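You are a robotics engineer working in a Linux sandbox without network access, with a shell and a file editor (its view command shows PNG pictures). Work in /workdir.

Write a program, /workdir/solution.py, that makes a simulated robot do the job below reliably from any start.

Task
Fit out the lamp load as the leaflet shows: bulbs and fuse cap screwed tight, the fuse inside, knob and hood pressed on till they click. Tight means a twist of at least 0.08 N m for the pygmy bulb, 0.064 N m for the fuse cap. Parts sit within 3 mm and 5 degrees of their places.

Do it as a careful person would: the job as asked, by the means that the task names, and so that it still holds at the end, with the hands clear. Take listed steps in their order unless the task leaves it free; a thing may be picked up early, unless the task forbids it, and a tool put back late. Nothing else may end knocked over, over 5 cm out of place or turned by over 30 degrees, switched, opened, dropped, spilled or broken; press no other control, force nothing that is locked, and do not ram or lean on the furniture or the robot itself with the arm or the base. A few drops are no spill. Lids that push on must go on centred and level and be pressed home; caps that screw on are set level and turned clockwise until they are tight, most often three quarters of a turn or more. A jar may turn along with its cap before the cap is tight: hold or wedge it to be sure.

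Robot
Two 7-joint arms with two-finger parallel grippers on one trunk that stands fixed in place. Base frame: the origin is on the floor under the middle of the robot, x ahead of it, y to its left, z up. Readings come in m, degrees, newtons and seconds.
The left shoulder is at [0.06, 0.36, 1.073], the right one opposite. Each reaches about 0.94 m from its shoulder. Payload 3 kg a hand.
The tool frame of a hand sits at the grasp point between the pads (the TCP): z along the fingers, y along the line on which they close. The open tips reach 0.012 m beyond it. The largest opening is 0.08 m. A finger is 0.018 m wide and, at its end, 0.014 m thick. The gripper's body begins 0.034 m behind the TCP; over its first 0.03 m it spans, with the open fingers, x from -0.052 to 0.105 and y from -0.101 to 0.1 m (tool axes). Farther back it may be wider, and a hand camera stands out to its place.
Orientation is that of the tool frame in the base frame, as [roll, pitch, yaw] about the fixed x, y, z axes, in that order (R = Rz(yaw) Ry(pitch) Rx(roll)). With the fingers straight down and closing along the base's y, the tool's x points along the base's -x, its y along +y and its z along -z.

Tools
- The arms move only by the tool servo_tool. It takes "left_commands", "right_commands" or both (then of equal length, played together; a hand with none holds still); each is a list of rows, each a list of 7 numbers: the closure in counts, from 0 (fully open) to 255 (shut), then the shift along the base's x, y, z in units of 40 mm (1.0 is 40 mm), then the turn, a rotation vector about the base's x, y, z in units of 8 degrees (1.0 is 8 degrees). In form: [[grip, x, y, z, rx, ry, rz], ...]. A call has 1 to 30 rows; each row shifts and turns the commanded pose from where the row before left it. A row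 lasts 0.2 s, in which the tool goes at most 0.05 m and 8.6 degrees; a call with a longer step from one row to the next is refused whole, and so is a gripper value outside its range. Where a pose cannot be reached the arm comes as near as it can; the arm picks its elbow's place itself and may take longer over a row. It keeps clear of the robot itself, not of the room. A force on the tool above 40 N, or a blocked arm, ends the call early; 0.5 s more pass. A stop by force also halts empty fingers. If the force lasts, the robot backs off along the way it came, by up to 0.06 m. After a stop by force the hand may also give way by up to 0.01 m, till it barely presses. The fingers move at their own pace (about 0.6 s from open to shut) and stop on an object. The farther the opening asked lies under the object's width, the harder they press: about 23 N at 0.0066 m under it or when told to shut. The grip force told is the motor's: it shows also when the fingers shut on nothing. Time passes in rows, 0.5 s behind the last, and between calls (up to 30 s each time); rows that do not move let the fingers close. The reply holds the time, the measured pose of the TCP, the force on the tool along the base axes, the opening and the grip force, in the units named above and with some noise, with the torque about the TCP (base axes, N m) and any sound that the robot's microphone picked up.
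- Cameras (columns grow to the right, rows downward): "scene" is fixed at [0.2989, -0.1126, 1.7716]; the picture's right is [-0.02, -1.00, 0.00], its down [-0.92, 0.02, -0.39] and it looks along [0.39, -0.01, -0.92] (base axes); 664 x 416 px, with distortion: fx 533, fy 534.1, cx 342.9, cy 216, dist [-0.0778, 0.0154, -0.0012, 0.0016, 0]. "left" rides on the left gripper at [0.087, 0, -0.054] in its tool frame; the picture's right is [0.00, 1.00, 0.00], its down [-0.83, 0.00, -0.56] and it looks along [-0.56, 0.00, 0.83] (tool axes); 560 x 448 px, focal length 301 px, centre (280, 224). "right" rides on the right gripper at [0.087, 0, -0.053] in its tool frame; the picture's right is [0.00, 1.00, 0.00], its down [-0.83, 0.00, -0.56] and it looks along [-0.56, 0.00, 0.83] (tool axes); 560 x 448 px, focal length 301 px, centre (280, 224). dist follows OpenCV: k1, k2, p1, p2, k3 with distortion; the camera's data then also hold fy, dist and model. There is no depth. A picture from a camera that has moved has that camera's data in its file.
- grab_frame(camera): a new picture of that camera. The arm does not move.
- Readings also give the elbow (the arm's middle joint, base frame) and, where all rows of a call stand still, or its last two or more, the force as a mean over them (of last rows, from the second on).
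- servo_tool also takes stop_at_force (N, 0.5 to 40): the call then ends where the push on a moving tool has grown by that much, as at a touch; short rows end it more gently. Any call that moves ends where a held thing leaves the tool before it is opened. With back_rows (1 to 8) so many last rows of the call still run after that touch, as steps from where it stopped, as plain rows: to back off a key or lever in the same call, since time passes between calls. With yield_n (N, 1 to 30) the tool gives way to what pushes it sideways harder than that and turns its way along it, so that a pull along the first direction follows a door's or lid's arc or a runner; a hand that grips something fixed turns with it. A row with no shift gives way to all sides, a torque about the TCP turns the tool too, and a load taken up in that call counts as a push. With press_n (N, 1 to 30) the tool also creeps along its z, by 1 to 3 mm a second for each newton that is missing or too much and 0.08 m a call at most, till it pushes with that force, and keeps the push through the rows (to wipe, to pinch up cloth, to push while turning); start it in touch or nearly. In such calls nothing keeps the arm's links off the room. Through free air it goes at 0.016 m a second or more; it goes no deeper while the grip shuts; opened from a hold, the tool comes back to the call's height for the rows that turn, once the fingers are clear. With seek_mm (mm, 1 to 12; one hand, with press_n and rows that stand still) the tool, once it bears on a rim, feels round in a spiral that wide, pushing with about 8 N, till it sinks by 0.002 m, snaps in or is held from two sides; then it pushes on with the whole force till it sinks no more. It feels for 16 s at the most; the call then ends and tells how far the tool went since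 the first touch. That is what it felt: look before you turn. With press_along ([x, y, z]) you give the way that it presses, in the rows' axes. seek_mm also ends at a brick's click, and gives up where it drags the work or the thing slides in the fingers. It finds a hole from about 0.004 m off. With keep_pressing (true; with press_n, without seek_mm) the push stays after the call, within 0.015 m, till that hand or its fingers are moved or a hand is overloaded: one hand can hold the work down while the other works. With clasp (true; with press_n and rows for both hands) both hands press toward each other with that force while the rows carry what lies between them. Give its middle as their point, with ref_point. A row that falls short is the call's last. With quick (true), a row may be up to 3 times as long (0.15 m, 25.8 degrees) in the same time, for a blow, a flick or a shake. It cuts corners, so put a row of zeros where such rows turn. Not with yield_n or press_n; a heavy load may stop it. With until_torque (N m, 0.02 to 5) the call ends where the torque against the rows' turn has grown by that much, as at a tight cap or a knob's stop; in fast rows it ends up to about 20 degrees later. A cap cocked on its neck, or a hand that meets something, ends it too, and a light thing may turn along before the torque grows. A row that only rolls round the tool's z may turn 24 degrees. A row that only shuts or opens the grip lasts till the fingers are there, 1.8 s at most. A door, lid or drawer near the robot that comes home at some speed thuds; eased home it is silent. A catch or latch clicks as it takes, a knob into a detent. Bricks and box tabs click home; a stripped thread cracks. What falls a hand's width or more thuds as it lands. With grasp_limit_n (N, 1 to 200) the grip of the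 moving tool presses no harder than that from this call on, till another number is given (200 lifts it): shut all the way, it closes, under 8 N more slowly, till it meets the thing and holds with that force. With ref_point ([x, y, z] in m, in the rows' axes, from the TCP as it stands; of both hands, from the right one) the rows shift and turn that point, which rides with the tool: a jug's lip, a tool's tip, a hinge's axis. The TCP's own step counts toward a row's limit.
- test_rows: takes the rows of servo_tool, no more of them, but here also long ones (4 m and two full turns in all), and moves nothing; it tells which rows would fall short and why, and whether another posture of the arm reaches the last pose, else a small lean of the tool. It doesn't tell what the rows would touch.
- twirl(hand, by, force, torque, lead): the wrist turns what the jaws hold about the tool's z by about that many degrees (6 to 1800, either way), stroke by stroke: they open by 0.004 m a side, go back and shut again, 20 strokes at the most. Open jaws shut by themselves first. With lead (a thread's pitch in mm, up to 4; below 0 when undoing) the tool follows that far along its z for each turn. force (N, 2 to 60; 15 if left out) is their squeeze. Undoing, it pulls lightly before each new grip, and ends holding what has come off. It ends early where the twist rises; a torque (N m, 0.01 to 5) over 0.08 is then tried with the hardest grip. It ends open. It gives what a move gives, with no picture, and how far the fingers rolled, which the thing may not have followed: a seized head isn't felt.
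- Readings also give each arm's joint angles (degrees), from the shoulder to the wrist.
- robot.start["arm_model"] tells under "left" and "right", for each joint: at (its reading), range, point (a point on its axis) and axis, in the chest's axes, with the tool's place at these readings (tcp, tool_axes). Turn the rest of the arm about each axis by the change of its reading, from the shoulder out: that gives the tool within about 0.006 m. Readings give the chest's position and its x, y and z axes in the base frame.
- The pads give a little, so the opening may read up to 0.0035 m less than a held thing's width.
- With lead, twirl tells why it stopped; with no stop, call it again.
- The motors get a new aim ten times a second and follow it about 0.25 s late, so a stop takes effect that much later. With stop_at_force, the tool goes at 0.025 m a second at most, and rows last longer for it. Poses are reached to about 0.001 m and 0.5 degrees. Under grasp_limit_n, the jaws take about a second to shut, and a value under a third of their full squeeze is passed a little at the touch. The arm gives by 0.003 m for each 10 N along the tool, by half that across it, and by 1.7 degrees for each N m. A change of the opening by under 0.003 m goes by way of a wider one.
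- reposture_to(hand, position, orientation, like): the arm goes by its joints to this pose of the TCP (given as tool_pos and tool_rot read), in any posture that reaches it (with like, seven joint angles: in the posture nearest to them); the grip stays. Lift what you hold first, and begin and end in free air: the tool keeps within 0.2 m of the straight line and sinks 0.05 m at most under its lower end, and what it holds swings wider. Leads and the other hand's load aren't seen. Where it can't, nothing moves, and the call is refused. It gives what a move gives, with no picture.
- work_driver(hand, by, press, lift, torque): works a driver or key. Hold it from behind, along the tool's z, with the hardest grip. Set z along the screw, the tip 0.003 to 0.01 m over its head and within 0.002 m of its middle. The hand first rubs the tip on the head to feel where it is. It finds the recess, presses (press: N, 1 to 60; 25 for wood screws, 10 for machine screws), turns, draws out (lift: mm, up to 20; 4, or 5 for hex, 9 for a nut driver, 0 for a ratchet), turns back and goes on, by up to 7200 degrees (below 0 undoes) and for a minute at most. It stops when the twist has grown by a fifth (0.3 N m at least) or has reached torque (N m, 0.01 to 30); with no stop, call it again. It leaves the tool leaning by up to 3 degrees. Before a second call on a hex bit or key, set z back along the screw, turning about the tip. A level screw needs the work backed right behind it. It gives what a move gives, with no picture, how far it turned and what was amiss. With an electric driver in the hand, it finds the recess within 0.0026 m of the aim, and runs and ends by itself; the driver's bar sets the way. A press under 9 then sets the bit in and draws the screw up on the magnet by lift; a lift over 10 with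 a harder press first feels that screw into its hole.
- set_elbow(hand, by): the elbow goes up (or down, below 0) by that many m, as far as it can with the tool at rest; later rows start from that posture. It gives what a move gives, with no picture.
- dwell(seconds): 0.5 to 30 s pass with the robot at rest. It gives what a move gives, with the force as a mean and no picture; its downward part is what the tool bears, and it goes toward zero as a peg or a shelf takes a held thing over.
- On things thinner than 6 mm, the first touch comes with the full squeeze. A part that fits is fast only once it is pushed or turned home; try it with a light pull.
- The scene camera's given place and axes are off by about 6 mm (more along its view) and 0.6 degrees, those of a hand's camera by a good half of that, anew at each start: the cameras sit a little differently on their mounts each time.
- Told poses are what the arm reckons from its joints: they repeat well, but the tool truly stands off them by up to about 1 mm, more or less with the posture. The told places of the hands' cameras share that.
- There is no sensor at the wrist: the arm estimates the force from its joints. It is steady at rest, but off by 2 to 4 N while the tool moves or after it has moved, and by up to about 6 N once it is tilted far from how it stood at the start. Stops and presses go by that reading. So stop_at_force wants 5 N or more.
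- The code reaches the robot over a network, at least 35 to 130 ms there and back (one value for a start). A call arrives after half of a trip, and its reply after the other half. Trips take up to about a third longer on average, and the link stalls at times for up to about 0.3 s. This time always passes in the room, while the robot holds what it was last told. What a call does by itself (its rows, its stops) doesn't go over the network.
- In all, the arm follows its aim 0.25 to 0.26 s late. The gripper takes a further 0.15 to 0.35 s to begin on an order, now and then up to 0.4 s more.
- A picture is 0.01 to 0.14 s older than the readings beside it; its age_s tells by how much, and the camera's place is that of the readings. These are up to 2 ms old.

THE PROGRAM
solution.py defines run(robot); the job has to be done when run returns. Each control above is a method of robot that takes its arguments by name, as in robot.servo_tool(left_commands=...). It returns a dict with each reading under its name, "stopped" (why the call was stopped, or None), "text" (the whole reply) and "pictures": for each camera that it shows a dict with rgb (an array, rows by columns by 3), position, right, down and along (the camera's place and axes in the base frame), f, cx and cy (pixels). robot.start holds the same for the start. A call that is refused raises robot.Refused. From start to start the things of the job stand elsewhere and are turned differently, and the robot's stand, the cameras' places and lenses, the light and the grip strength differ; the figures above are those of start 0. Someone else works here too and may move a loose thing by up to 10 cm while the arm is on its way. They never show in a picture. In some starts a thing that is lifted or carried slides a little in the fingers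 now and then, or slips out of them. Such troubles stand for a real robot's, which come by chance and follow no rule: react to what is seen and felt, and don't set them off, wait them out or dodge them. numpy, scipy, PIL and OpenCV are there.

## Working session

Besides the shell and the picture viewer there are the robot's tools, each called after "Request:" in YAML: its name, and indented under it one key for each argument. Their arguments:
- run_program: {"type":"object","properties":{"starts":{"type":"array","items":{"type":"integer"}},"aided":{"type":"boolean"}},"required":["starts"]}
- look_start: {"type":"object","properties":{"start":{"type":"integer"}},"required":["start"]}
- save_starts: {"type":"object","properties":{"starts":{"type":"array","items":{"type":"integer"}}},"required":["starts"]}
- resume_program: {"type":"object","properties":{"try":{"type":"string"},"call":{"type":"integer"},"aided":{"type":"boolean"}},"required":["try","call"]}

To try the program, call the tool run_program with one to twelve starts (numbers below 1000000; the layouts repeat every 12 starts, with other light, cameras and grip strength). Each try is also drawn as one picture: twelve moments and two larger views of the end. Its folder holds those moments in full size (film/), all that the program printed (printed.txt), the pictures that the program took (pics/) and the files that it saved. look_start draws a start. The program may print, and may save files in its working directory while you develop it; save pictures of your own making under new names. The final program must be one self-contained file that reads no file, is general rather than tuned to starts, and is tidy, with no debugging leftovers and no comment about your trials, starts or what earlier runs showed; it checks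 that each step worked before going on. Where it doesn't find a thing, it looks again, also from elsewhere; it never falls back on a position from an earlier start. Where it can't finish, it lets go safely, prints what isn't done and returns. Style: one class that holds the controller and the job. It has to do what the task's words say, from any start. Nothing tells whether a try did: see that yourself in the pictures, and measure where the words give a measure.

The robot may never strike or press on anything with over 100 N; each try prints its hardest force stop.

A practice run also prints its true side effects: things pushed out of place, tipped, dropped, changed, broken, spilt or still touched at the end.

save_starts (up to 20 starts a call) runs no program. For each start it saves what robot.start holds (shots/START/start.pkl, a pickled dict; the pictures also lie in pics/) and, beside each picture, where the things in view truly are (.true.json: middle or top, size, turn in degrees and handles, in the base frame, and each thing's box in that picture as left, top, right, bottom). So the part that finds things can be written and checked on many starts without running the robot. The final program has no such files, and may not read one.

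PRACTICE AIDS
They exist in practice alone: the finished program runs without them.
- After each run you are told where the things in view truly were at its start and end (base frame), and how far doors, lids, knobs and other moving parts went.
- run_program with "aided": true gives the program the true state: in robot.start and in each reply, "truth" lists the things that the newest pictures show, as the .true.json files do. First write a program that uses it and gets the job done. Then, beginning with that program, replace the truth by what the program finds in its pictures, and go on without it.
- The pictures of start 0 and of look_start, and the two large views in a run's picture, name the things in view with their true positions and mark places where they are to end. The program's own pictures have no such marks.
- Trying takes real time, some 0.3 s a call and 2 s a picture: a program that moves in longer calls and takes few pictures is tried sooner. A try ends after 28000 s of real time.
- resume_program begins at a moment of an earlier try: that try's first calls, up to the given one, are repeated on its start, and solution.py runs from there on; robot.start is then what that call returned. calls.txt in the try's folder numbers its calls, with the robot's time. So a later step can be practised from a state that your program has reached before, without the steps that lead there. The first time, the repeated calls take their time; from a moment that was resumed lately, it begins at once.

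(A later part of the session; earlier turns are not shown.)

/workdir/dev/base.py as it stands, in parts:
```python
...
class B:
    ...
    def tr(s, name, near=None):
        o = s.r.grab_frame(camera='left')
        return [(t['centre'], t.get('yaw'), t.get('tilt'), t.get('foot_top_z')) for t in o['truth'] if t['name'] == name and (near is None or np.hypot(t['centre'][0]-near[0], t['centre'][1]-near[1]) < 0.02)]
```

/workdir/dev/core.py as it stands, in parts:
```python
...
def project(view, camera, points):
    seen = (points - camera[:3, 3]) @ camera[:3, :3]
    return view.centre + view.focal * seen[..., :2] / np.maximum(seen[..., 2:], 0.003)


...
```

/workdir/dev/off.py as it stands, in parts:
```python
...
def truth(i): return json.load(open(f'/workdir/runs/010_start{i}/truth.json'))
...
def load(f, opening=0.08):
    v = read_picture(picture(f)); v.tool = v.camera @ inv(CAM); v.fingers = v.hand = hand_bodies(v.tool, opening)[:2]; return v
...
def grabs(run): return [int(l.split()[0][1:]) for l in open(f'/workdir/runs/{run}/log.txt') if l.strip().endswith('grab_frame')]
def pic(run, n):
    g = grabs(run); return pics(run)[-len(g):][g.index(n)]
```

Request:
run_program:
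  starts: [12,14,15,16,17,18,19,28]
  aided: true

```text
start 12: the program ran to its end; ended at 264 s after 174 calls; force stops 0; side effects: none; picture: runs/022_start12/film.png
truly, at the start (base frame, m): slim fuse middle [0.837, 0.224, 0.76], turned -88.0 degrees; pygmy bulb middle [0.696, 0.217, 0.771], turned -88.0 degrees; pygmy bulb middle [0.743, 0.219, 0.771], turned -88.0 degrees; pygmy bulb middle [0.79, 0.221, 0.771], turned -88.0 degrees; fuse cap middle [0.681, 0.076, 0.753], turned -95.0 degrees; cream knob middle [0.687, -0.016, 0.749], turned -91.0 degrees; amber hood middle [0.751, -0.106, 0.78], turned 11.0 degrees; iron cord middle [0.658, 0.429, 0.767]; soldering iron middle [0.66, 0.5, 0.802], turned 0.0 degrees; iron rest middle [0.671, 0.5, 0.789], turned -90.0 degrees; bulb rack middle [0.766, 0.22, 0.748], turned -88.0 degrees; lamp load case middle [0.795, 0.06, 0.772], turned -90.0 degrees; leaflet middle [0.899, -0.383, 0.873], turned -90.0 degrees; brass wool middle [0.7, 0.6, 0.783], slid to -0.0 (shut 0.0, open 0.012)
truly, at the end (base frame, m): pygmy bulb middle [0.817, 0.016, 0.822], turned -152.0 degrees; pygmy bulb middle [0.818, 0.104, 0.822], turned -143.0 degrees; pygmy bulb middle [0.818, 0.06, 0.823], turned -120.0 degrees; fuse cap middle [0.767, 0.118, 0.804], turned -150.0 degrees; cream knob middle [0.719, -0.009, 0.749], turned -83.0 degrees; amber hood middle [0.817, 0.06, 0.818], turned -90.0 degrees; bulb rack middle [0.766, 0.22, 0.748], turned -88.0 degrees; iron cord middle [0.658, 0.429, 0.767]; soldering iron middle [0.66, 0.5, 0.802], turned 0.0 degrees; lamp load case middle [0.796, 0.06, 0.772], turned -90.0 degrees; iron rest middle [0.671, 0.5, 0.789], turned -90.0 degrees
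truly, parts that move: brass wool slides from 0 (shut) to 12 (open) mm: -0 at the start, -0 to -0 on the way, -0 at the end; top drawer unit drawer slides from 0 (shut) to 485 (open) mm: 0 at the start, 0 to 0 on the way, 0 at the end; top middle parts cabinet drawer slides from 0 (shut) to 125 (open) mm: 0 at the start, 0 to 0 on the way, 0 at the end; middle middle parts cabinet drawer slides from 0 (shut) to 125 (open) mm: 0 at the start, 0 to 0 on the way, 0 at the end; temperature dial turns from 0 (shut) to 240 (open) degrees: 0 at the start, 0 to 0 on the way, 0 at the end; soldering station switch slides from 0 (shut) to 10 (open) mm: 0 at the start, 0 to 0 on the way, 0 at the end; middle left parts cabinet drawer slides from 0 (shut) to 125 (open) mm: 0 at the start, 0 to 0 on the way, 0 at the end; bottom left parts cabinet drawer slides from 0 (shut) to 125 (open) mm: 0 at the start, 0 to 0 on the way, 0 at the end
t 264 wall 368 calls 174

start 14: the program ran to its end; ended at 282 s after 181 calls; force stops 0; side effects: none; picture: runs/022_start14/film.png
truly, at the start (base frame, m): slim fuse middle [0.868, 0.239, 0.76], turned -84.0 degrees; pygmy bulb middle [0.728, 0.226, 0.771], turned -84.0 degrees; pygmy bulb middle [0.774, 0.23, 0.771], turned -84.0 degrees; pygmy bulb middle [0.821, 0.235, 0.771], turned -84.0 degrees; fuse cap middle [0.706, 0.172, 0.753], turned -79.0 degrees; cream knob middle [0.661, 0.031, 0.749], turned -114.0 degrees; amber hood middle [0.77, -0.112, 0.78], turned -3.0 degrees; soldering iron middle [0.66, 0.5, 0.802], turned 0.0 degrees; iron cord middle [0.658, 0.429, 0.767]; iron rest middle [0.671, 0.5, 0.789], turned -90.0 degrees; brass wool middle [0.7, 0.6, 0.783], slid to -0.0 (shut 0.0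, open 0.012); brass wool pot middle [0.7, 0.6, 0.775], turned -90.0 degrees; lamp load case middle [0.795, 0.06, 0.772], turned -90.0 degrees; temperature dial middle [0.836, 0.499, 0.79], turned to 0.0 degrees (shut 0.0, open 240.0); bulb rack middle [0.797, 0.233, 0.748], turned -84.0 degrees
truly, at the end (base frame, m): slim fuse middle [0.766, 0.118, 0.795], turned -95.0 degrees; pygmy bulb middle [0.817, 0.016, 0.822], turned -146.0 degrees; pygmy bulb middle [0.772, 0.182, 0.752], turned -86.0 degrees; pygmy bulb middle [0.817, 0.06, 0.823], turned -167.0 degrees; fuse cap middle [0.706, 0.17, 0.753], turned -79.0 degrees; cream knob middle [0.766, 0.002, 0.791], turned -92.0 degrees; amber hood middle [0.867, -0.004, 0.813], turned -23.0 degrees; iron cord middle [0.658, 0.429, 0.767]; bulb rack middle [0.797, 0.233, 0.748], turned -84.0 degrees; soldering iron middle [0.66, 0.5, 0.802], turned 0.0 degrees; lamp load case middle [0.795, 0.06, 0.772], turned -90.0 degrees; iron rest middle [0.671, 0.5, 0.789], turned -90.0 degrees
truly, parts that move: brass wool slides from 0 (shut) to 12 (open) mm: -0 at the start, -0 to -0 on the way, -0 at the end; temperature dial turns from 0 (shut) to 240 (open) degrees: 0 at the start, 0 to 0 on the way, 0 at the end; top drawer unit drawer slides from 0 (shut) to 485 (open) mm: 0 at the start, 0 to 0 on the way, 0 at the end; top middle parts cabinet drawer slides from 0 (shut) to 125 (open) mm: 0 at the start, 0 to 0 on the way, 0 at the end; middle middle parts cabinet drawer slides from 0 (shut) to 125 (open) mm: 0 at the start, 0 to 0 on the way, 0 at the end; top right parts cabinet drawer slides from 0 (shut) to 125 (open) mm: 0 at the start, 0 to 0 on the way, 0 at the end; soldering station switch slides from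 0 (shut) to 10 (open) mm: 0 at the start, 0 to 0 on the way, 0 at the end; bottom left parts cabinet drawer slides from 0 (shut) to 125 (open) mm: 0 at the start, 0 to 0 on the way, 0 at the end
t 282 wall 371 calls 181

start 15: the program ran to its end; ended at 270 s after 175 calls; force stops 0; side effects: none; picture: runs/022_start15/film.png
truly, at the start (base frame, m): slim fuse middle [0.902, 0.216, 0.76], turned -86.0 degrees; pygmy bulb middle [0.761, 0.205, 0.771], turned -86.0 degrees; pygmy bulb middle [0.808, 0.209, 0.771], turned -86.0 degrees; pygmy bulb middle [0.855, 0.212, 0.771], turned -86.0 degrees; fuse cap middle [0.705, 0.007, 0.753], turned -110.0 degrees; cream knob middle [0.683, 0.064, 0.749], turned -86.0 degrees; amber hood middle [0.762, -0.101, 0.78], turned 6.0 degrees; iron cord middle [0.658, 0.429, 0.767]; soldering iron middle [0.66, 0.5, 0.802], turned 0.0 degrees; iron rest middle [0.671, 0.5, 0.789], turned -90.0 degrees; bulb rack middle [0.831, 0.211, 0.748], turned -86.0 degrees; lamp load case middle [0.795, 0.06, 0.772], turned -90.0 degrees; brass wool middle [0.7, 0.6, 0.783], slid to -0.0 (shut 0.0, open 0.012)
truly, at the end (base frame, m): pygmy bulb middle [0.817, 0.016, 0.822], turned -150.0 degrees; pygmy bulb middle [0.809, 0.206, 0.771], turned -85.0 degrees; pygmy bulb middle [0.855, 0.212, 0.771], turned -87.0 degrees; fuse cap middle [0.766, 0.118, 0.804], turned -66.0 degrees; cream knob middle [0.766, 0.002, 0.79], turned -85.0 degrees; amber hood middle [0.746, -0.089, 0.766], turned -9.0 degrees; iron cord middle [0.658, 0.429, 0.767]; soldering iron middle [0.66, 0.5, 0.802], turned 0.0 degrees; lamp load case middle [0.795, 0.06, 0.772], turned -90.0 degrees; bulb rack middle [0.831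, 0.211, 0.748], turned -86.0 degrees; iron rest middle [0.671, 0.5, 0.789], turned -90.0 degrees
truly, parts that move: brass wool slides from 0 (shut) to 12 (open) mm: -0 at the start, -0 to -0 on the way, -0 at the end; top drawer unit drawer slides from 0 (shut) to 485 (open) mm: 0 at the start, 0 to 0 on the way, 0 at the end; top middle parts cabinet drawer slides from 0 (shut) to 125 (open) mm: 0 at the start, 0 to 0 on the way, 0 at the end; top right parts cabinet drawer slides from 0 (shut) to 125 (open) mm: 0 at the start, 0 to 0 on the way, 0 at the end; bottom left parts cabinet drawer slides from 0 (shut) to 125 (open) mm: 0 at the start, 0 to 0 on the way, 0 at the end; middle left parts cabinet drawer slides from 0 (shut) to 125 (open) mm: 0 at the start, 0 to 0 on the way, 0 at the end; top left parts cabinet drawer slides from 0 (shut) to 125 (open) mm: 0 at the start, 0 to 0 on the way, 0 at the end; middle drawer unit drawer slides from 0 (shut) to 485 (open) mm: 0 at the start, 0 to 0 on the way, 0 at the end
t 270 wall 356 calls 175

start 16: the program ran to its end; ended at 424 s after 298 calls; force stops 0; side effects: load fuse cap on the floor; picture: runs/022_start16/film.png
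truly, at the start (base frame, m): slim fuse middle [0.821, 0.202, 0.76], turned -102.0 degrees; pygmy bulb middle [0.683, 0.23, 0.771], turned -102.0 degrees; pygmy bulb middle [0.729, 0.221, 0.771], turned -102.0 degrees; pygmy bulb middle [0.775, 0.211, 0.771], turned -102.0 degrees; fuse cap middle [0.659, 0.093, 0.753], turned -112.0 degrees; cream knob middle [0.671, 0.003, 0.749], turned -82.0 degrees; amber hood middle [0.762, -0.106, 0.78], turned -9.0 degrees; soldering iron middle [0.66, 0.5, 0.802], turned 0.0 degrees; iron cord middle [0.658, 0.429, 0.767]; iron rest middle [0.671, 0.5, 0.789], turned -90.0 degrees; bulb rack middle [0.752, 0.216, 0.748], turned -102.0 degrees
truly, at the end (base frame, m): slim fuse middle [0.821, 0.201, 0.76], turned -99.0 degrees; pygmy bulb middle [0.729, 0.221, 0.771], turned -102.0 degrees; pygmy bulb middle [0.805, 0.239, 0.758], turned -21.0 degrees; cream knob middle [0.766, 0.002, 0.79], turned -84.0 degrees; amber hood middle [0.817, 0.06, 0.818], turned -90.0 degrees; bulb rack middle [0.752, 0.216, 0.748], turned -102.0 degrees; iron cord middle [0.658, 0.429, 0.767]; soldering iron middle [0.66, 0.5, 0.802], turned 0.0 degrees; lamp load case middle [0.795, 0.06, 0.772], turned -90.0 degrees; iron rest middle [0.671, 0.5, 0.789], turned -90.0 degrees
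truly, parts that move: top drawer unit drawer slides from 0 (shut) to 485 (open) mm: 0 at the start, 0 to 0 on the way, -0 at the end; temperature dial turns from 0 (shut) to 240 (open) degrees: 0 at the start, 0 to 0 on the way, 0 at the end; soldering station switch slides from 0 (shut) to 10 (open) mm: 0 at the start, 0 to 0 on the way, 0 at the end; middle drawer unit drawer slides from 0 (shut) to 485 (open) mm: 0 at the start, 0 to 0 on the way, 0 at the end; top middle parts cabinet drawer slides from 0 (shut) to 125 (open) mm: 0 at the start, 0 to 0 on the way, 0 at the end
t 424 wall 513 calls 298

start 17: the program ran to its end; ended at 426 s after 299 calls; force stops 0; side effects: none; picture: runs/022_start17/film.png
truly, at the start (base frame, m): slim fuse middle [0.902, 0.221, 0.76], turned -92.0 degrees; pygmy bulb middle [0.761, 0.226, 0.771], turned -92.0 degrees; pygmy bulb middle [0.808, 0.225, 0.771], turned -92.0 degrees; pygmy bulb middle [0.855, 0.223, 0.771], turned -92.0 degrees; fuse cap middle [0.671, 0.075, 0.753], turned -86.0 degrees; cream knob middle [0.701, 0.025, 0.749], turned -88.0 degrees; amber hood middle [0.781, -0.106, 0.78], turned 9.0 degrees; test button middle [0.527, 0.936, 0.796], slid to -0.0 (shut 0.0, open 0.002); lamp load case middle [0.795, 0.06, 0.772], turned -90.0 degrees; leaflet middle [0.899, -0.383, 0.873], turned -90.0 degrees; soldering iron middle [0.66, 0.5, 0.802], turned 0.0 degrees; red tray middle [0.615, 0.855, 0.771], turned -88.0 degrees; tester power switch middle [0.531, 0.98, 0.798], slid to 0.0 (shut 0.0, open 0.01)
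truly, at the end (base frame, m): pygmy bulb middle [0.761, 0.226, 0.771], turned -92.0 degrees; pygmy bulb middle [0.811, 0.223, 0.771], turned -91.0 degrees; pygmy bulb middle [0.817, 0.06, 0.822], turned -151.0 degrees; fuse cap middle [0.71, 0.091, 0.753], turned -69.0 degrees; cream knob middle [0.701, 0.026, 0.749], turned -88.0 degrees; amber hood middle [0.781, -0.107, 0.78], turned 9.0 degrees; iron cord middle [0.658, 0.429, 0.767]; soldering iron middle [0.66, 0.5, 0.802], turned 0.0 degrees; lamp load case middle [0.795, 0.06, 0.772], turned -90.0 degrees; bulb rack middle [0.831, 0.224, 0.748], turned -92.0 degrees; iron rest middle [0.671, 0.5, 0.789], turned -90.0 degrees
truly, parts that move: test button slides from 0 (shut) to 2 (open) mm: -0 at the start, -0 to -0 on the way, -0 at the end; tester power switch slides from 0 (shut) to 10 (open) mm: 0 at the start, 0 to 0 on the way, 0 at the end; top drawer unit drawer slides from 0 (shut) to 485 (open) mm: 0 at the start, 0 to 0 on the way, 0 at the end; top middle parts cabinet drawer slides from 0 (shut) to 125 (open) mm: 0 at the start, 0 to 0 on the way, 0 at the end; middle middle parts cabinet drawer slides from 0 (shut) to 125 (open) mm: 0 at the start, 0 to 0 on the way, 0 at the end; middle left parts cabinet drawer slides from 0 (shut) to 125 (open) mm: 0 at the start, 0 to 0 on the way, 0 at the end; top right parts cabinet drawer slides from 0 (shut) to 125 (open) mm: 0 at the start, 0 to 0 on the way, 0 at the end; temperature dial turns from 0 (shut) to 240 (open) degrees: 0 at the start, 0 to 0 on the way, 0 at the end
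t 426 wall 508 calls 299

start 18: the program ran to its end; ended at 278 s after 181 calls; force stops 0; side effects: none; picture: runs/022_start18/film.png
truly, at the start (base frame, m): pygmy bulb middle [0.69, 0.224, 0.771], turned -88.0 degrees; pygmy bulb middle [0.737, 0.226, 0.771], turned -88.0 degrees; pygmy bulb middle [0.784, 0.228, 0.771], turned -88.0 degrees; fuse cap middle [0.657, 0.118, 0.753], turned -69.0 degrees; cream knob middle [0.688, 0.022, 0.749], turned -58.0 degrees; amber hood middle [0.792, -0.093, 0.78], turned -12.0 degrees; soldering iron middle [0.66, 0.5, 0.802], turned 0.0 degrees; leaflet middle [0.899, -0.383, 0.873], turned -90.0 degrees; iron cord middle [0.658, 0.429, 0.767]; iron rest middle [0.67, 0.5, 0.789], turned -90.0 degrees; lamp load case middle [0.795, 0.06, 0.772], turned -90.0 degrees
truly, at the end (base frame, m): slim fuse middle [0.765, 0.118, 0.795], turned -97.0 degrees; pygmy bulb middle [0.817, 0.016, 0.823], turned -56.0 degrees; pygmy bulb middle [0.817, 0.104, 0.822], turned -143.0 degrees; pygmy bulb middle [0.817, 0.06, 0.823], turned -167.0 degrees; fuse cap middle [0.706, 0.119, 0.753], turned -49.0 degrees; cream knob middle [0.766, 0.002, 0.791], turned -41.0 degrees; amber hood middle [0.817, 0.06, 0.817], turned -90.0 degrees; bulb rack middle [0.76, 0.227, 0.748], turned -88.0 degrees; lamp load case middle [0.795, 0.06, 0.772], turned -90.0 degrees
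truly, parts that move: top drawer unit drawer slides from 0 (shut) to 485 (open) mm: 0 at the start, 0 to 0 on the way, 0 at the end; temperature dial turns from 0 (shut) to 240 (open) degrees: 0 at the start, 0 to 0 on the way, 0 at the end; soldering station switch slides from 0 (shut) to 10 (open) mm: 0 at the start, 0 to 0 on the way, 0 at the end; brass wool slides from 0 (shut) to 12 (open) mm: -0 at the start, -0 to -0 on the way, -0 at the end; middle drawer unit drawer slides from 0 (shut) to 485 (open) mm: 0 at the start, 0 to 0 on the way, 0 at the end
t 278 wall 378 calls 181

start 19: the program ran to its end; ended at 262 s after 175 calls; force stops 0; side effects: none; picture: runs/022_start19/film.png
truly, at the start (base frame, m): slim fuse middle [0.83, 0.195, 0.76], turned -104.0 degrees; pygmy bulb middle [0.693, 0.23, 0.771], turned -104.0 degrees; pygmy bulb middle [0.739, 0.218, 0.771], turned -104.0 degrees; pygmy bulb middle [0.784, 0.207, 0.771], turned -104.0 degrees; fuse cap middle [0.657, 0.048, 0.753], turned -72.0 degrees; cream knob middle [0.674, -0.024, 0.749], turned -115.0 degrees; amber hood middle [0.81, -0.09, 0.78], turned -10.0 degrees; soldering iron middle [0.66, 0.5, 0.802], turned 0.0 degrees; iron cord middle [0.658, 0.429, 0.767]; iron rest middle [0.671, 0.5, 0.789], turned -90.0 degrees; bulb rack middle [0.761, 0.213, 0.748], turned -104.0 degrees; lamp load case middle [0.795, 0.06, 0.772], turned -90.0 degrees
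truly, at the end (base frame, m): slim fuse middle [0.784, 0.142, 0.78], turned -37.0 degrees; pygmy bulb middle [0.776, 0.074, 0.79], turned -157.0 degrees; pygmy bulb middle [0.817, 0.104, 0.822], turned -160.0 degrees; pygmy bulb middle [0.817, 0.06, 0.823], turned 176.0 degrees; fuse cap middle [0.695, 0.072, 0.753], turned -54.0 degrees; cream knob middle [0.676, -0.024, 0.749], turned -115.0 degrees; amber hood middle [0.803, -0.084, 0.78], turned -6.0 degrees; bulb rack middle [0.761, 0.213, 0.748], turned -104.0 degrees; iron cord middle [0.658, 0.429, 0.767]; soldering iron middle [0.66, 0.5, 0.802], turned 0.0 degrees; lamp load case middle [0.795, 0.06, 0.772], turned -90.0 degrees; iron rest middle [0.671, 0.5, 0.789], turned -90.0 degrees
truly, parts that move: top drawer unit drawer slides from 0 (shut) to 485 (open) mm: 0 at the start, 0 to 0 on the way, 0 at the end; temperature dial turns from 0 (shut) to 240 (open) degrees: 0 at the start, 0 to 0 on the way, 0 at the end; soldering station switch slides from 0 (shut) to 10 (open) mm: 0 at the start, 0 to 0 on the way, 0 at the end; middle left parts cabinet drawer slides from 0 (shut) to 125 (open) mm: 0 at the start, 0 to 0 on the way, 0 at the end; bottom left parts cabinet drawer slides from 0 (shut) to 125 (open) mm: 0 at the start, 0 to 0 on the way, 0 at the end; middle drawer unit drawer slides from 0 (shut) to 485 (open) mm: 0 at the start, 0 to 0 on the way, 0 at the end; top right parts cabinet drawer slides from 0 (shut) to 125 (open) mm: 0 at the start, 0 to 0 on the way, 0 at the end
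t 262 wall 358 calls 175

start 28: the program ran to its end; ended at 258 s after 163 calls; force stops 0; side effects: load bulb0 broken; load bulb2 broken; picture: runs/022_start28/film.png
truly, at the start (base frame, m): slim fuse middle [0.821, 0.202, 0.76], turned -102.0 degrees; pygmy bulb middle [0.683, 0.23, 0.771], turned -102.0 degrees; pygmy bulb middle [0.729, 0.221, 0.771], turned -102.0 degrees; pygmy bulb middle [0.775, 0.211, 0.771], turned -102.0 degrees; fuse cap middle [0.659, 0.093, 0.753], turned -112.0 degrees; cream knob middle [0.671, 0.003, 0.749], turned -82.0 degrees; amber hood middle [0.762, -0.106, 0.78], turned -9.0 degrees; soldering iron middle [0.66, 0.5, 0.802], turned 0.0 degrees; iron cord middle [0.658, 0.429, 0.767]; leaflet middle [0.909, -0.381, 0.873], turned -89.0 degrees; lamp load case middle [0.795, 0.06, 0.772], turned -90.0 degrees; iron rest middle [0.671, 0.5, 0.789], turned -90.0 degrees; bulb rack middle [0.752, 0.216, 0.748], turned -102.0 degrees; brass wool middle [0.7, 0.6, 0.783], slid to -0.0 (shut 0.0, open 0.012); brass wool pot middle [0.7, 0.6, 0.775], turned -90.0 degrees; temperature dial middle [0.836, 0.499, 0.79], turned to 0.0 degrees (shut 0.0, open 240.0)
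truly, at the end (base frame, m): slim fuse middle [0.784, 0.146, 0.793], turned -95.0 degrees; pygmy bulb middle [7.522, -3.693, -59.988], turned -91.0 degrees; pygmy bulb middle [0.817, 0.104, 0.822], turned -158.0 degrees; pygmy bulb middle [7.472, -5.699, -60.004], turned 9.0 degrees; fuse cap middle [0.647, 0.078, 0.752], turned -37.0 degrees; cream knob middle [0.669, -0.006, 0.749], turned -73.0 degrees; amber hood middle [0.763, -0.105, 0.78], turned -9.0 degrees; bulb rack middle [0.751, 0.216, 0.748], turned -102.0 degrees; iron cord middle [0.658, 0.429, 0.767]; soldering iron middle [0.66, 0.5, 0.802], turned 0.0 degrees; lamp load case middle [0.795, 0.06, 0.772], turned -90.0 degrees; iron rest middle [0.671, 0.5, 0.789], turned -90.0 degrees
truly, parts that move: brass wool slides from 0 (shut) to 12 (open) mm: -0 at the start, -0 to -0 on the way, -0 at the end; temperature dial turns from 0 (shut) to 240 (open) degrees: 0 at the start, 0 to 0 on the way, 0 at the end; top drawer unit drawer slides from 0 (shut) to 485 (open) mm: 0 at the start, 0 to 0 on the way, 0 at the end; top middle parts cabinet drawer slides from 0 (shut) to 125 (open) mm: 0 at the start, 0 to 0 on the way, 0 at the end; middle drawer unit drawer slides from 0 (shut) to 485 (open) mm: 0 at the start, 0 to 0 on the way, 0 at the end; top right parts cabinet drawer slides from 0 (shut) to 125 (open) mm: 0 at the start, 0 to 0 on the way, 0 at the end
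t 258 wall 346 calls 163
```

```bash
cd /workdir/runs; for s in 022_start*; do echo == $s; grep "^DROP\|^FELL\|^FAILED" $s/log.txt | sed "s/'name': '[a-z ]*', //g; s/'size': \[[^]]*\], //g; s/'centre': //g; s/'foot_top_z'/z/g; s/'//g" | awk '/^DROP/{printf "%s/%s ", $(NF-1), $NF; next} {print}' | cut -c1-260; done
```

```text
== 022_start12
18/23 FELL bulb 64 [{[0.817, 0.016, 0.822], yaw: -152.0, tilt: 0, z: [0.795, 0.849]}, {[0.817, 0.104, 0.822], yaw: -143.0, tilt: 0, z: [0.795, 0.849]}, {[0.817, 0.06, 0.823], yaw: -120.0, tilt: 0, z: [0.796, 0.85]}]
5/10 FELL knob 137 [{[0.719, -0.009, 0.749], yaw: -83.0, tilt: 0, z: [0.74, 0.758]}]
6/7 FELL hood 163 [{[0.817, 0.06, 0.818], yaw: -90.0, tilt: 0, z: [0.778, 0.858]}]
== 022_start14
7/11 FELL bulb 42 [{[0.817, 0.016, 0.822], yaw: -146.0, tilt: 0, z: [0.795, 0.849]}, {[0.772, 0.182, 0.752], yaw: -86.0, tilt: 78, z: [0.729, 0.774]}, {[0.821, 0.235, 0.771], yaw: -84.0, tilt: 0, z: [0.744, 0.798]}]
5/17 FELL fuse cap 122 [{[0.706, 0.17, 0.753], yaw: -79.0, tilt: 0, z: [0.74, 0.767]}]
10/11 FELL knob 146 [{[0.766, 0.002, 0.791], yaw: -92.0, tilt: 0, z: [0.782, 0.8]}]
16/25 FELL hood 170 [{[0.867, -0.004, 0.813], yaw: -23.0, tilt: 28, z: [0.74, 0.885]}]
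== 022_start15
4/12 FELL bulb 48 [{[0.817, 0.016, 0.822], yaw: -150.0, tilt: 0, z: [0.795, 0.849]}, {[0.809, 0.206, 0.771], yaw: -85.0, tilt: 9, z: [0.742, 0.8]}, {[0.855, 0.212, 0.771], yaw: -86.0, tilt: 0, z: [0.744, 0.798]}]
2/14 FELL bulb 72 [{[0.817, 0.016, 0.822], yaw: -150.0, tilt: 0, z: [0.795, 0.849]}, {[0.809, 0.206, 0.771], yaw: -85.0, tilt: 10, z: [0.742, 0.801]}, {[0.855, 0.212, 0.771], yaw: -87.0, tilt: 0, z: [0.744, 0.798]}]
11/13 FELL fuse cap 117 [{[0.766, 0.118, 0.804], yaw: -66.0, tilt: 0, z: [0.79, 0.817]}]
8/10 FELL knob 140 [{[0.766, 0.002, 0.791], yaw: -85.0, tilt: 0, z: [0.782, 0.8]}]
13/26 FELL hood 164 [{[0.746, -0.089, 0.766], yaw: -9.0, tilt: 90, z: [0.74, 0.793]}]
== 022_start16
3/16 FELL bulb 24 [{[0.683, 0.23, 0.771], yaw: -102.0, tilt: 0, z: [0.744, 0.798]}, {[0.729, 0.221, 0.771], yaw: -102.0, tilt: 0, z: [0.744, 0.798]}, {[0.775, 0.211, 0.771], yaw: -102.0, tilt: 0, z: [0.744, 0.798]}]
FAILED the bulb could not be fitted
7/15 FELL bulb 191 [{[0.683, 0.23, 0.771], yaw: -102.0, tilt: 0, z: [0.744, 0.798]}, {[0.729, 0.221, 0.771], yaw: -102.0, tilt: 0, z: [0.744, 0.798]}, {[0.806, 0.239, 0.758], yaw: -22.0, tilt: 110, z: [0.732, 0.784]}]
2/10 FELL fuse 213 [{[0.821, 0.201, 0.76], yaw: -99.0, tilt: 0, z: [0.744, 0.776]}]
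7/10 FELL fuse cap 235 [{[-0.002, 0.31, 0.012], yaw: -130.0, tilt: 89, z: [-0.004, 0.027]}]
15/17 FELL hood 287 [{[0.817, 0.06, 0.818], yaw: -90.0, tilt: 0, z: [0.778, 0.858]}]
== 022_start17
3/15 FELL bulb 23 [{[0.761, 0.226, 0.771], yaw: -92.0, tilt: 0, z: [0.744, 0.798]}, {[0.808, 0.225, 0.771], yaw: -92.0, tilt: 0, z: [0.744, 0.798]}, {[0.855, 0.223, 0.771], yaw: -92.0, tilt: 0, z: [0.744, 0.798]}]
3/11 FELL bulb 45 [{[0.761, 0.226, 0.771], yaw: -92.0, tilt: 0, z: [0.744, 0.798]}, {[0.808, 0.225, 0.771], yaw: -92.0, tilt: 0, z: [0.744, 0.798]}, {[0.855, 0.223, 0.771], yaw: -92.0, tilt: 0, z: [0.744, 0.798]}]
FAILED the fuse could not be fitted
3/10 FELL fuse cap 242 [{[0.71, 0.091, 0.753], yaw: -69.0, tilt: 0, z: [0.74, 0.767]}]
4/10 FELL knob 266 [{[0.701, 0.026, 0.749], yaw: -88.0, tilt: 0, z: [0.74, 0.758]}]
2/26 FELL hood 288 [{[0.781, -0.107, 0.78], yaw: 9.0, tilt: 0, z: [0.74, 0.82]}]
== 022_start18
14/16 FELL bulb 23 [{[0.817, 0.016, 0.823], yaw: -56.0, tilt: 0, z: [0.796, 0.85]}, {[0.737, 0.226, 0.771], yaw: -88.0, tilt: 0, z: [0.744, 0.798]}, {[0.784, 0.228, 0.771], yaw: -88.0, tilt: 0, z: [0.744, 0.798]}]
8/14 FELL fuse cap 113 [{[0.706, 0.119, 0.753], yaw: -49.0, tilt: 0, z: [0.74, 0.767]}]
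9/10 FELL knob 137 [{[0.766, 0.002, 0.791], yaw: -41.0, tilt: 0, z: [0.782, 0.8]}]
== 022_start19
10/16 FELL bulb 23 [{[0.776, 0.074, 0.79], yaw: -157.0, tilt: 90, z: [0.775, 0.805]}, {[0.739, 0.218, 0.771], yaw: -104.0, tilt: 0, z: [0.744, 0.798]}, {[0.784, 0.207, 0.771], yaw: -104.0, tilt: 0, z: [0.744, 0.798]}]
7/10 FELL fuse 94 [{[0.784, 0.142, 0.78], yaw: -37.0, tilt: 90, z: [0.776, 0.785]}]
4/11 FELL fuse cap 118 [{[0.695, 0.072, 0.753], yaw: -54.0, tilt: 0, z: [0.74, 0.767]}]
4/11 FELL knob 142 [{[0.676, -0.024, 0.749], yaw: -115.0, tilt: 0, z: [0.74, 0.758]}]
7/24 FELL hood 164 [{[0.803, -0.084, 0.78], yaw: -6.0, tilt: 0, z: [0.74, 0.82]}]
== 022_start28
10/16 FELL bulb 24 [{[7.522, -3.693, -59.988], yaw: -91.0, tilt: 63, z: [-60.016, -59.959]}, {[0.729, 0.221, 0.771], yaw: -102.0, tilt: 0, z: [0.744, 0.798]}, {[0.775, 0.211, 0.771], yaw: -102.0, tilt: 0, z: [0.744, 0.798]}]
13/23 FELL bulb 68 [{[7.522, -3.693, -59.988], yaw: -91.0, tilt: 63, z: [-60.016, -59.959]}, {[0.817, 0.104, 0.822], yaw: -158.0, tilt: 0, z: [0.795, 0.849]}, {[7.472, -5.699, -60.004], yaw: 9.0, tilt: 99, z: [-60.022, -59.987]}]
5/10 FELL fuse 98 [{[0.784, 0.146, 0.793], yaw: -95.0, tilt: 0, z: [0.777, 0.809]}]
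FAILED the fuse cap was not found
2/11 FELL knob 130 [{[0.669, -0.006, 0.749], yaw: -73.0, tilt: 0, z: [0.74, 0.758]}]
3/24 FELL hood 152 [{[0.763, -0.105, 0.78], yaw: -9.0, tilt: 0, z: [0.74, 0.82]}]
```

```bash
cd /workdir/dev; cat > t9.py <<'E'
# crops of fallen parts from the five survey views
import sys, json, re
from off import *
N = {'bulb': 'pygmy bulb', 'fuse': 'slim fuse', 'fuse cap': 'fuse cap', 'knob': 'cream knob', 'hood': 'amber hood'}
def crops(run, n, centre, half=0.035):
    g = [k for k in grabs(run) if k > n][:5]; out = []
    for k in g:
        v = load(pic(run, k)); p = project(v, v.camera, np.array([centre]))[0]; r = half * v.focal / norm(v.camera[:3, 3] - centre)
        M = np.array([[100 / r, 0, 100 - p[0] * 100 / r], [0, 100 / r, 100 - p[1] * 100 / r]])
        out.append(cv2.warpAffine(cv2.imread(pic(run, k)), M, (200, 200), flags=cv2.INTER_CUBIC)[::-1, ::-1])
    return np.hstack(out)
if __name__ == '__main__':
    rows = [crops('022_start14', 42, [0.772, 0.182, 0.752], .045), crops('022_start16', 191, [0.806, 0.239, 0.758], .045), crops('022_start19', 23, [0.776, 0.074, 0.79], .045),
            crops('022_start19', 94, [0.784, 0.142, 0.78]), crops('022_start28', 130, [0.647, 0.078, 0.752], .025), crops('022_start28', 130, [0.669, -0.006, 0.749], .025)]
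    cv2.imwrite('/workdir/pics/fallen.png', np.clip(np.vstack(rows) * 1.25, 0, 255).astype(np.uint8))
E
python3 t9.py; python3 - <<'E'
import json
L=[json.loads(l) for l in open('/workdir/runs/022_start28/truth.jsonl')]
last=None
for n,T in L:
    for t in T:
        if t['name']=='fuse cap' and t['centre']!=last: print(n,t); last=t['centre']
E
grep -n "cap" ../runs/022_start28/log.txt | tail -12 | cut -c1-200
```

```text
3 {'name': 'fuse cap', 'centre': [0.659, 0.093, 0.753], 'size': [0.024, 0.024, 0.027], 'yaw': -112.0, 'tilt': 0, 'foot_top_z': [0.74, 0.767]}
70 {'name': 'fuse cap', 'centre': [0.647, 0.078, 0.752], 'size': [0.024, 0.024, 0.027], 'yaw': -37.0, 'tilt': 89, 'foot_top_z': [0.736, 0.767]}
23: track fuse cap -> False  LOST  TRUE [([0.659, 0.093, 0.753], 0)] 
31: search fuse cap -> True 0.94/266 0.32/7 0.22/162 0.13/288 (658.1 92.8 739.0) h0.5 t0.0  err(-1.0 -0.2 -0.7) true yaw -112.0 tilt 0 
42: track fuse cap -> True 0.89/43 0.89/43 (657.6 92.2 738.7) h0.5 t0.0  err(-1.4 -0.8 -1.0) true yaw -112.0 tilt 0 
80: track fuse cap -> True 0.91/43 0.91/43 (657.7 92.6 738.7) h0.6 t0.0  err(-1.3 -0.4 -1.0) true yaw -112.0 tilt 0 
119: track fuse cap -> True 0.87/43 0.87/43 (657.8 92.4 738.7) h0.6 t0.0  err(-1.2 -0.6 -1.0) true yaw -112.0 tilt 0 
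154: track fuse cap -> False 0.15/43 0.22/43 (657.8 92.4 738.7) h0.6 t0.0  err(10.8 14.4 0.0) true yaw -37.0 tilt 89 
168: track fuse cap -> False 0.15/267 0.19/269 (657.8 92.4 738.7) h0.6 t0.0  err(10.8 14.4 0.0) true yaw -37.0 tilt 89 
170: search fuse cap -> False 0.44/266 0.32/5 LOST  TRUE [([0.647, 0.078, 0.752], 89)] 
204: track fuse cap -> False  LOST  TRUE [([0.647, 0.078, 0.752], 89)] 
217: track fuse cap -> False  LOST  TRUE [([0.647, 0.078, 0.752], 89)] 
219: search fuse cap -> False 0.45/266 0.39/23 LOST  TRUE [([0.647, 0.078, 0.752], 89)] 
220:FAILED the fuse cap was not found
```

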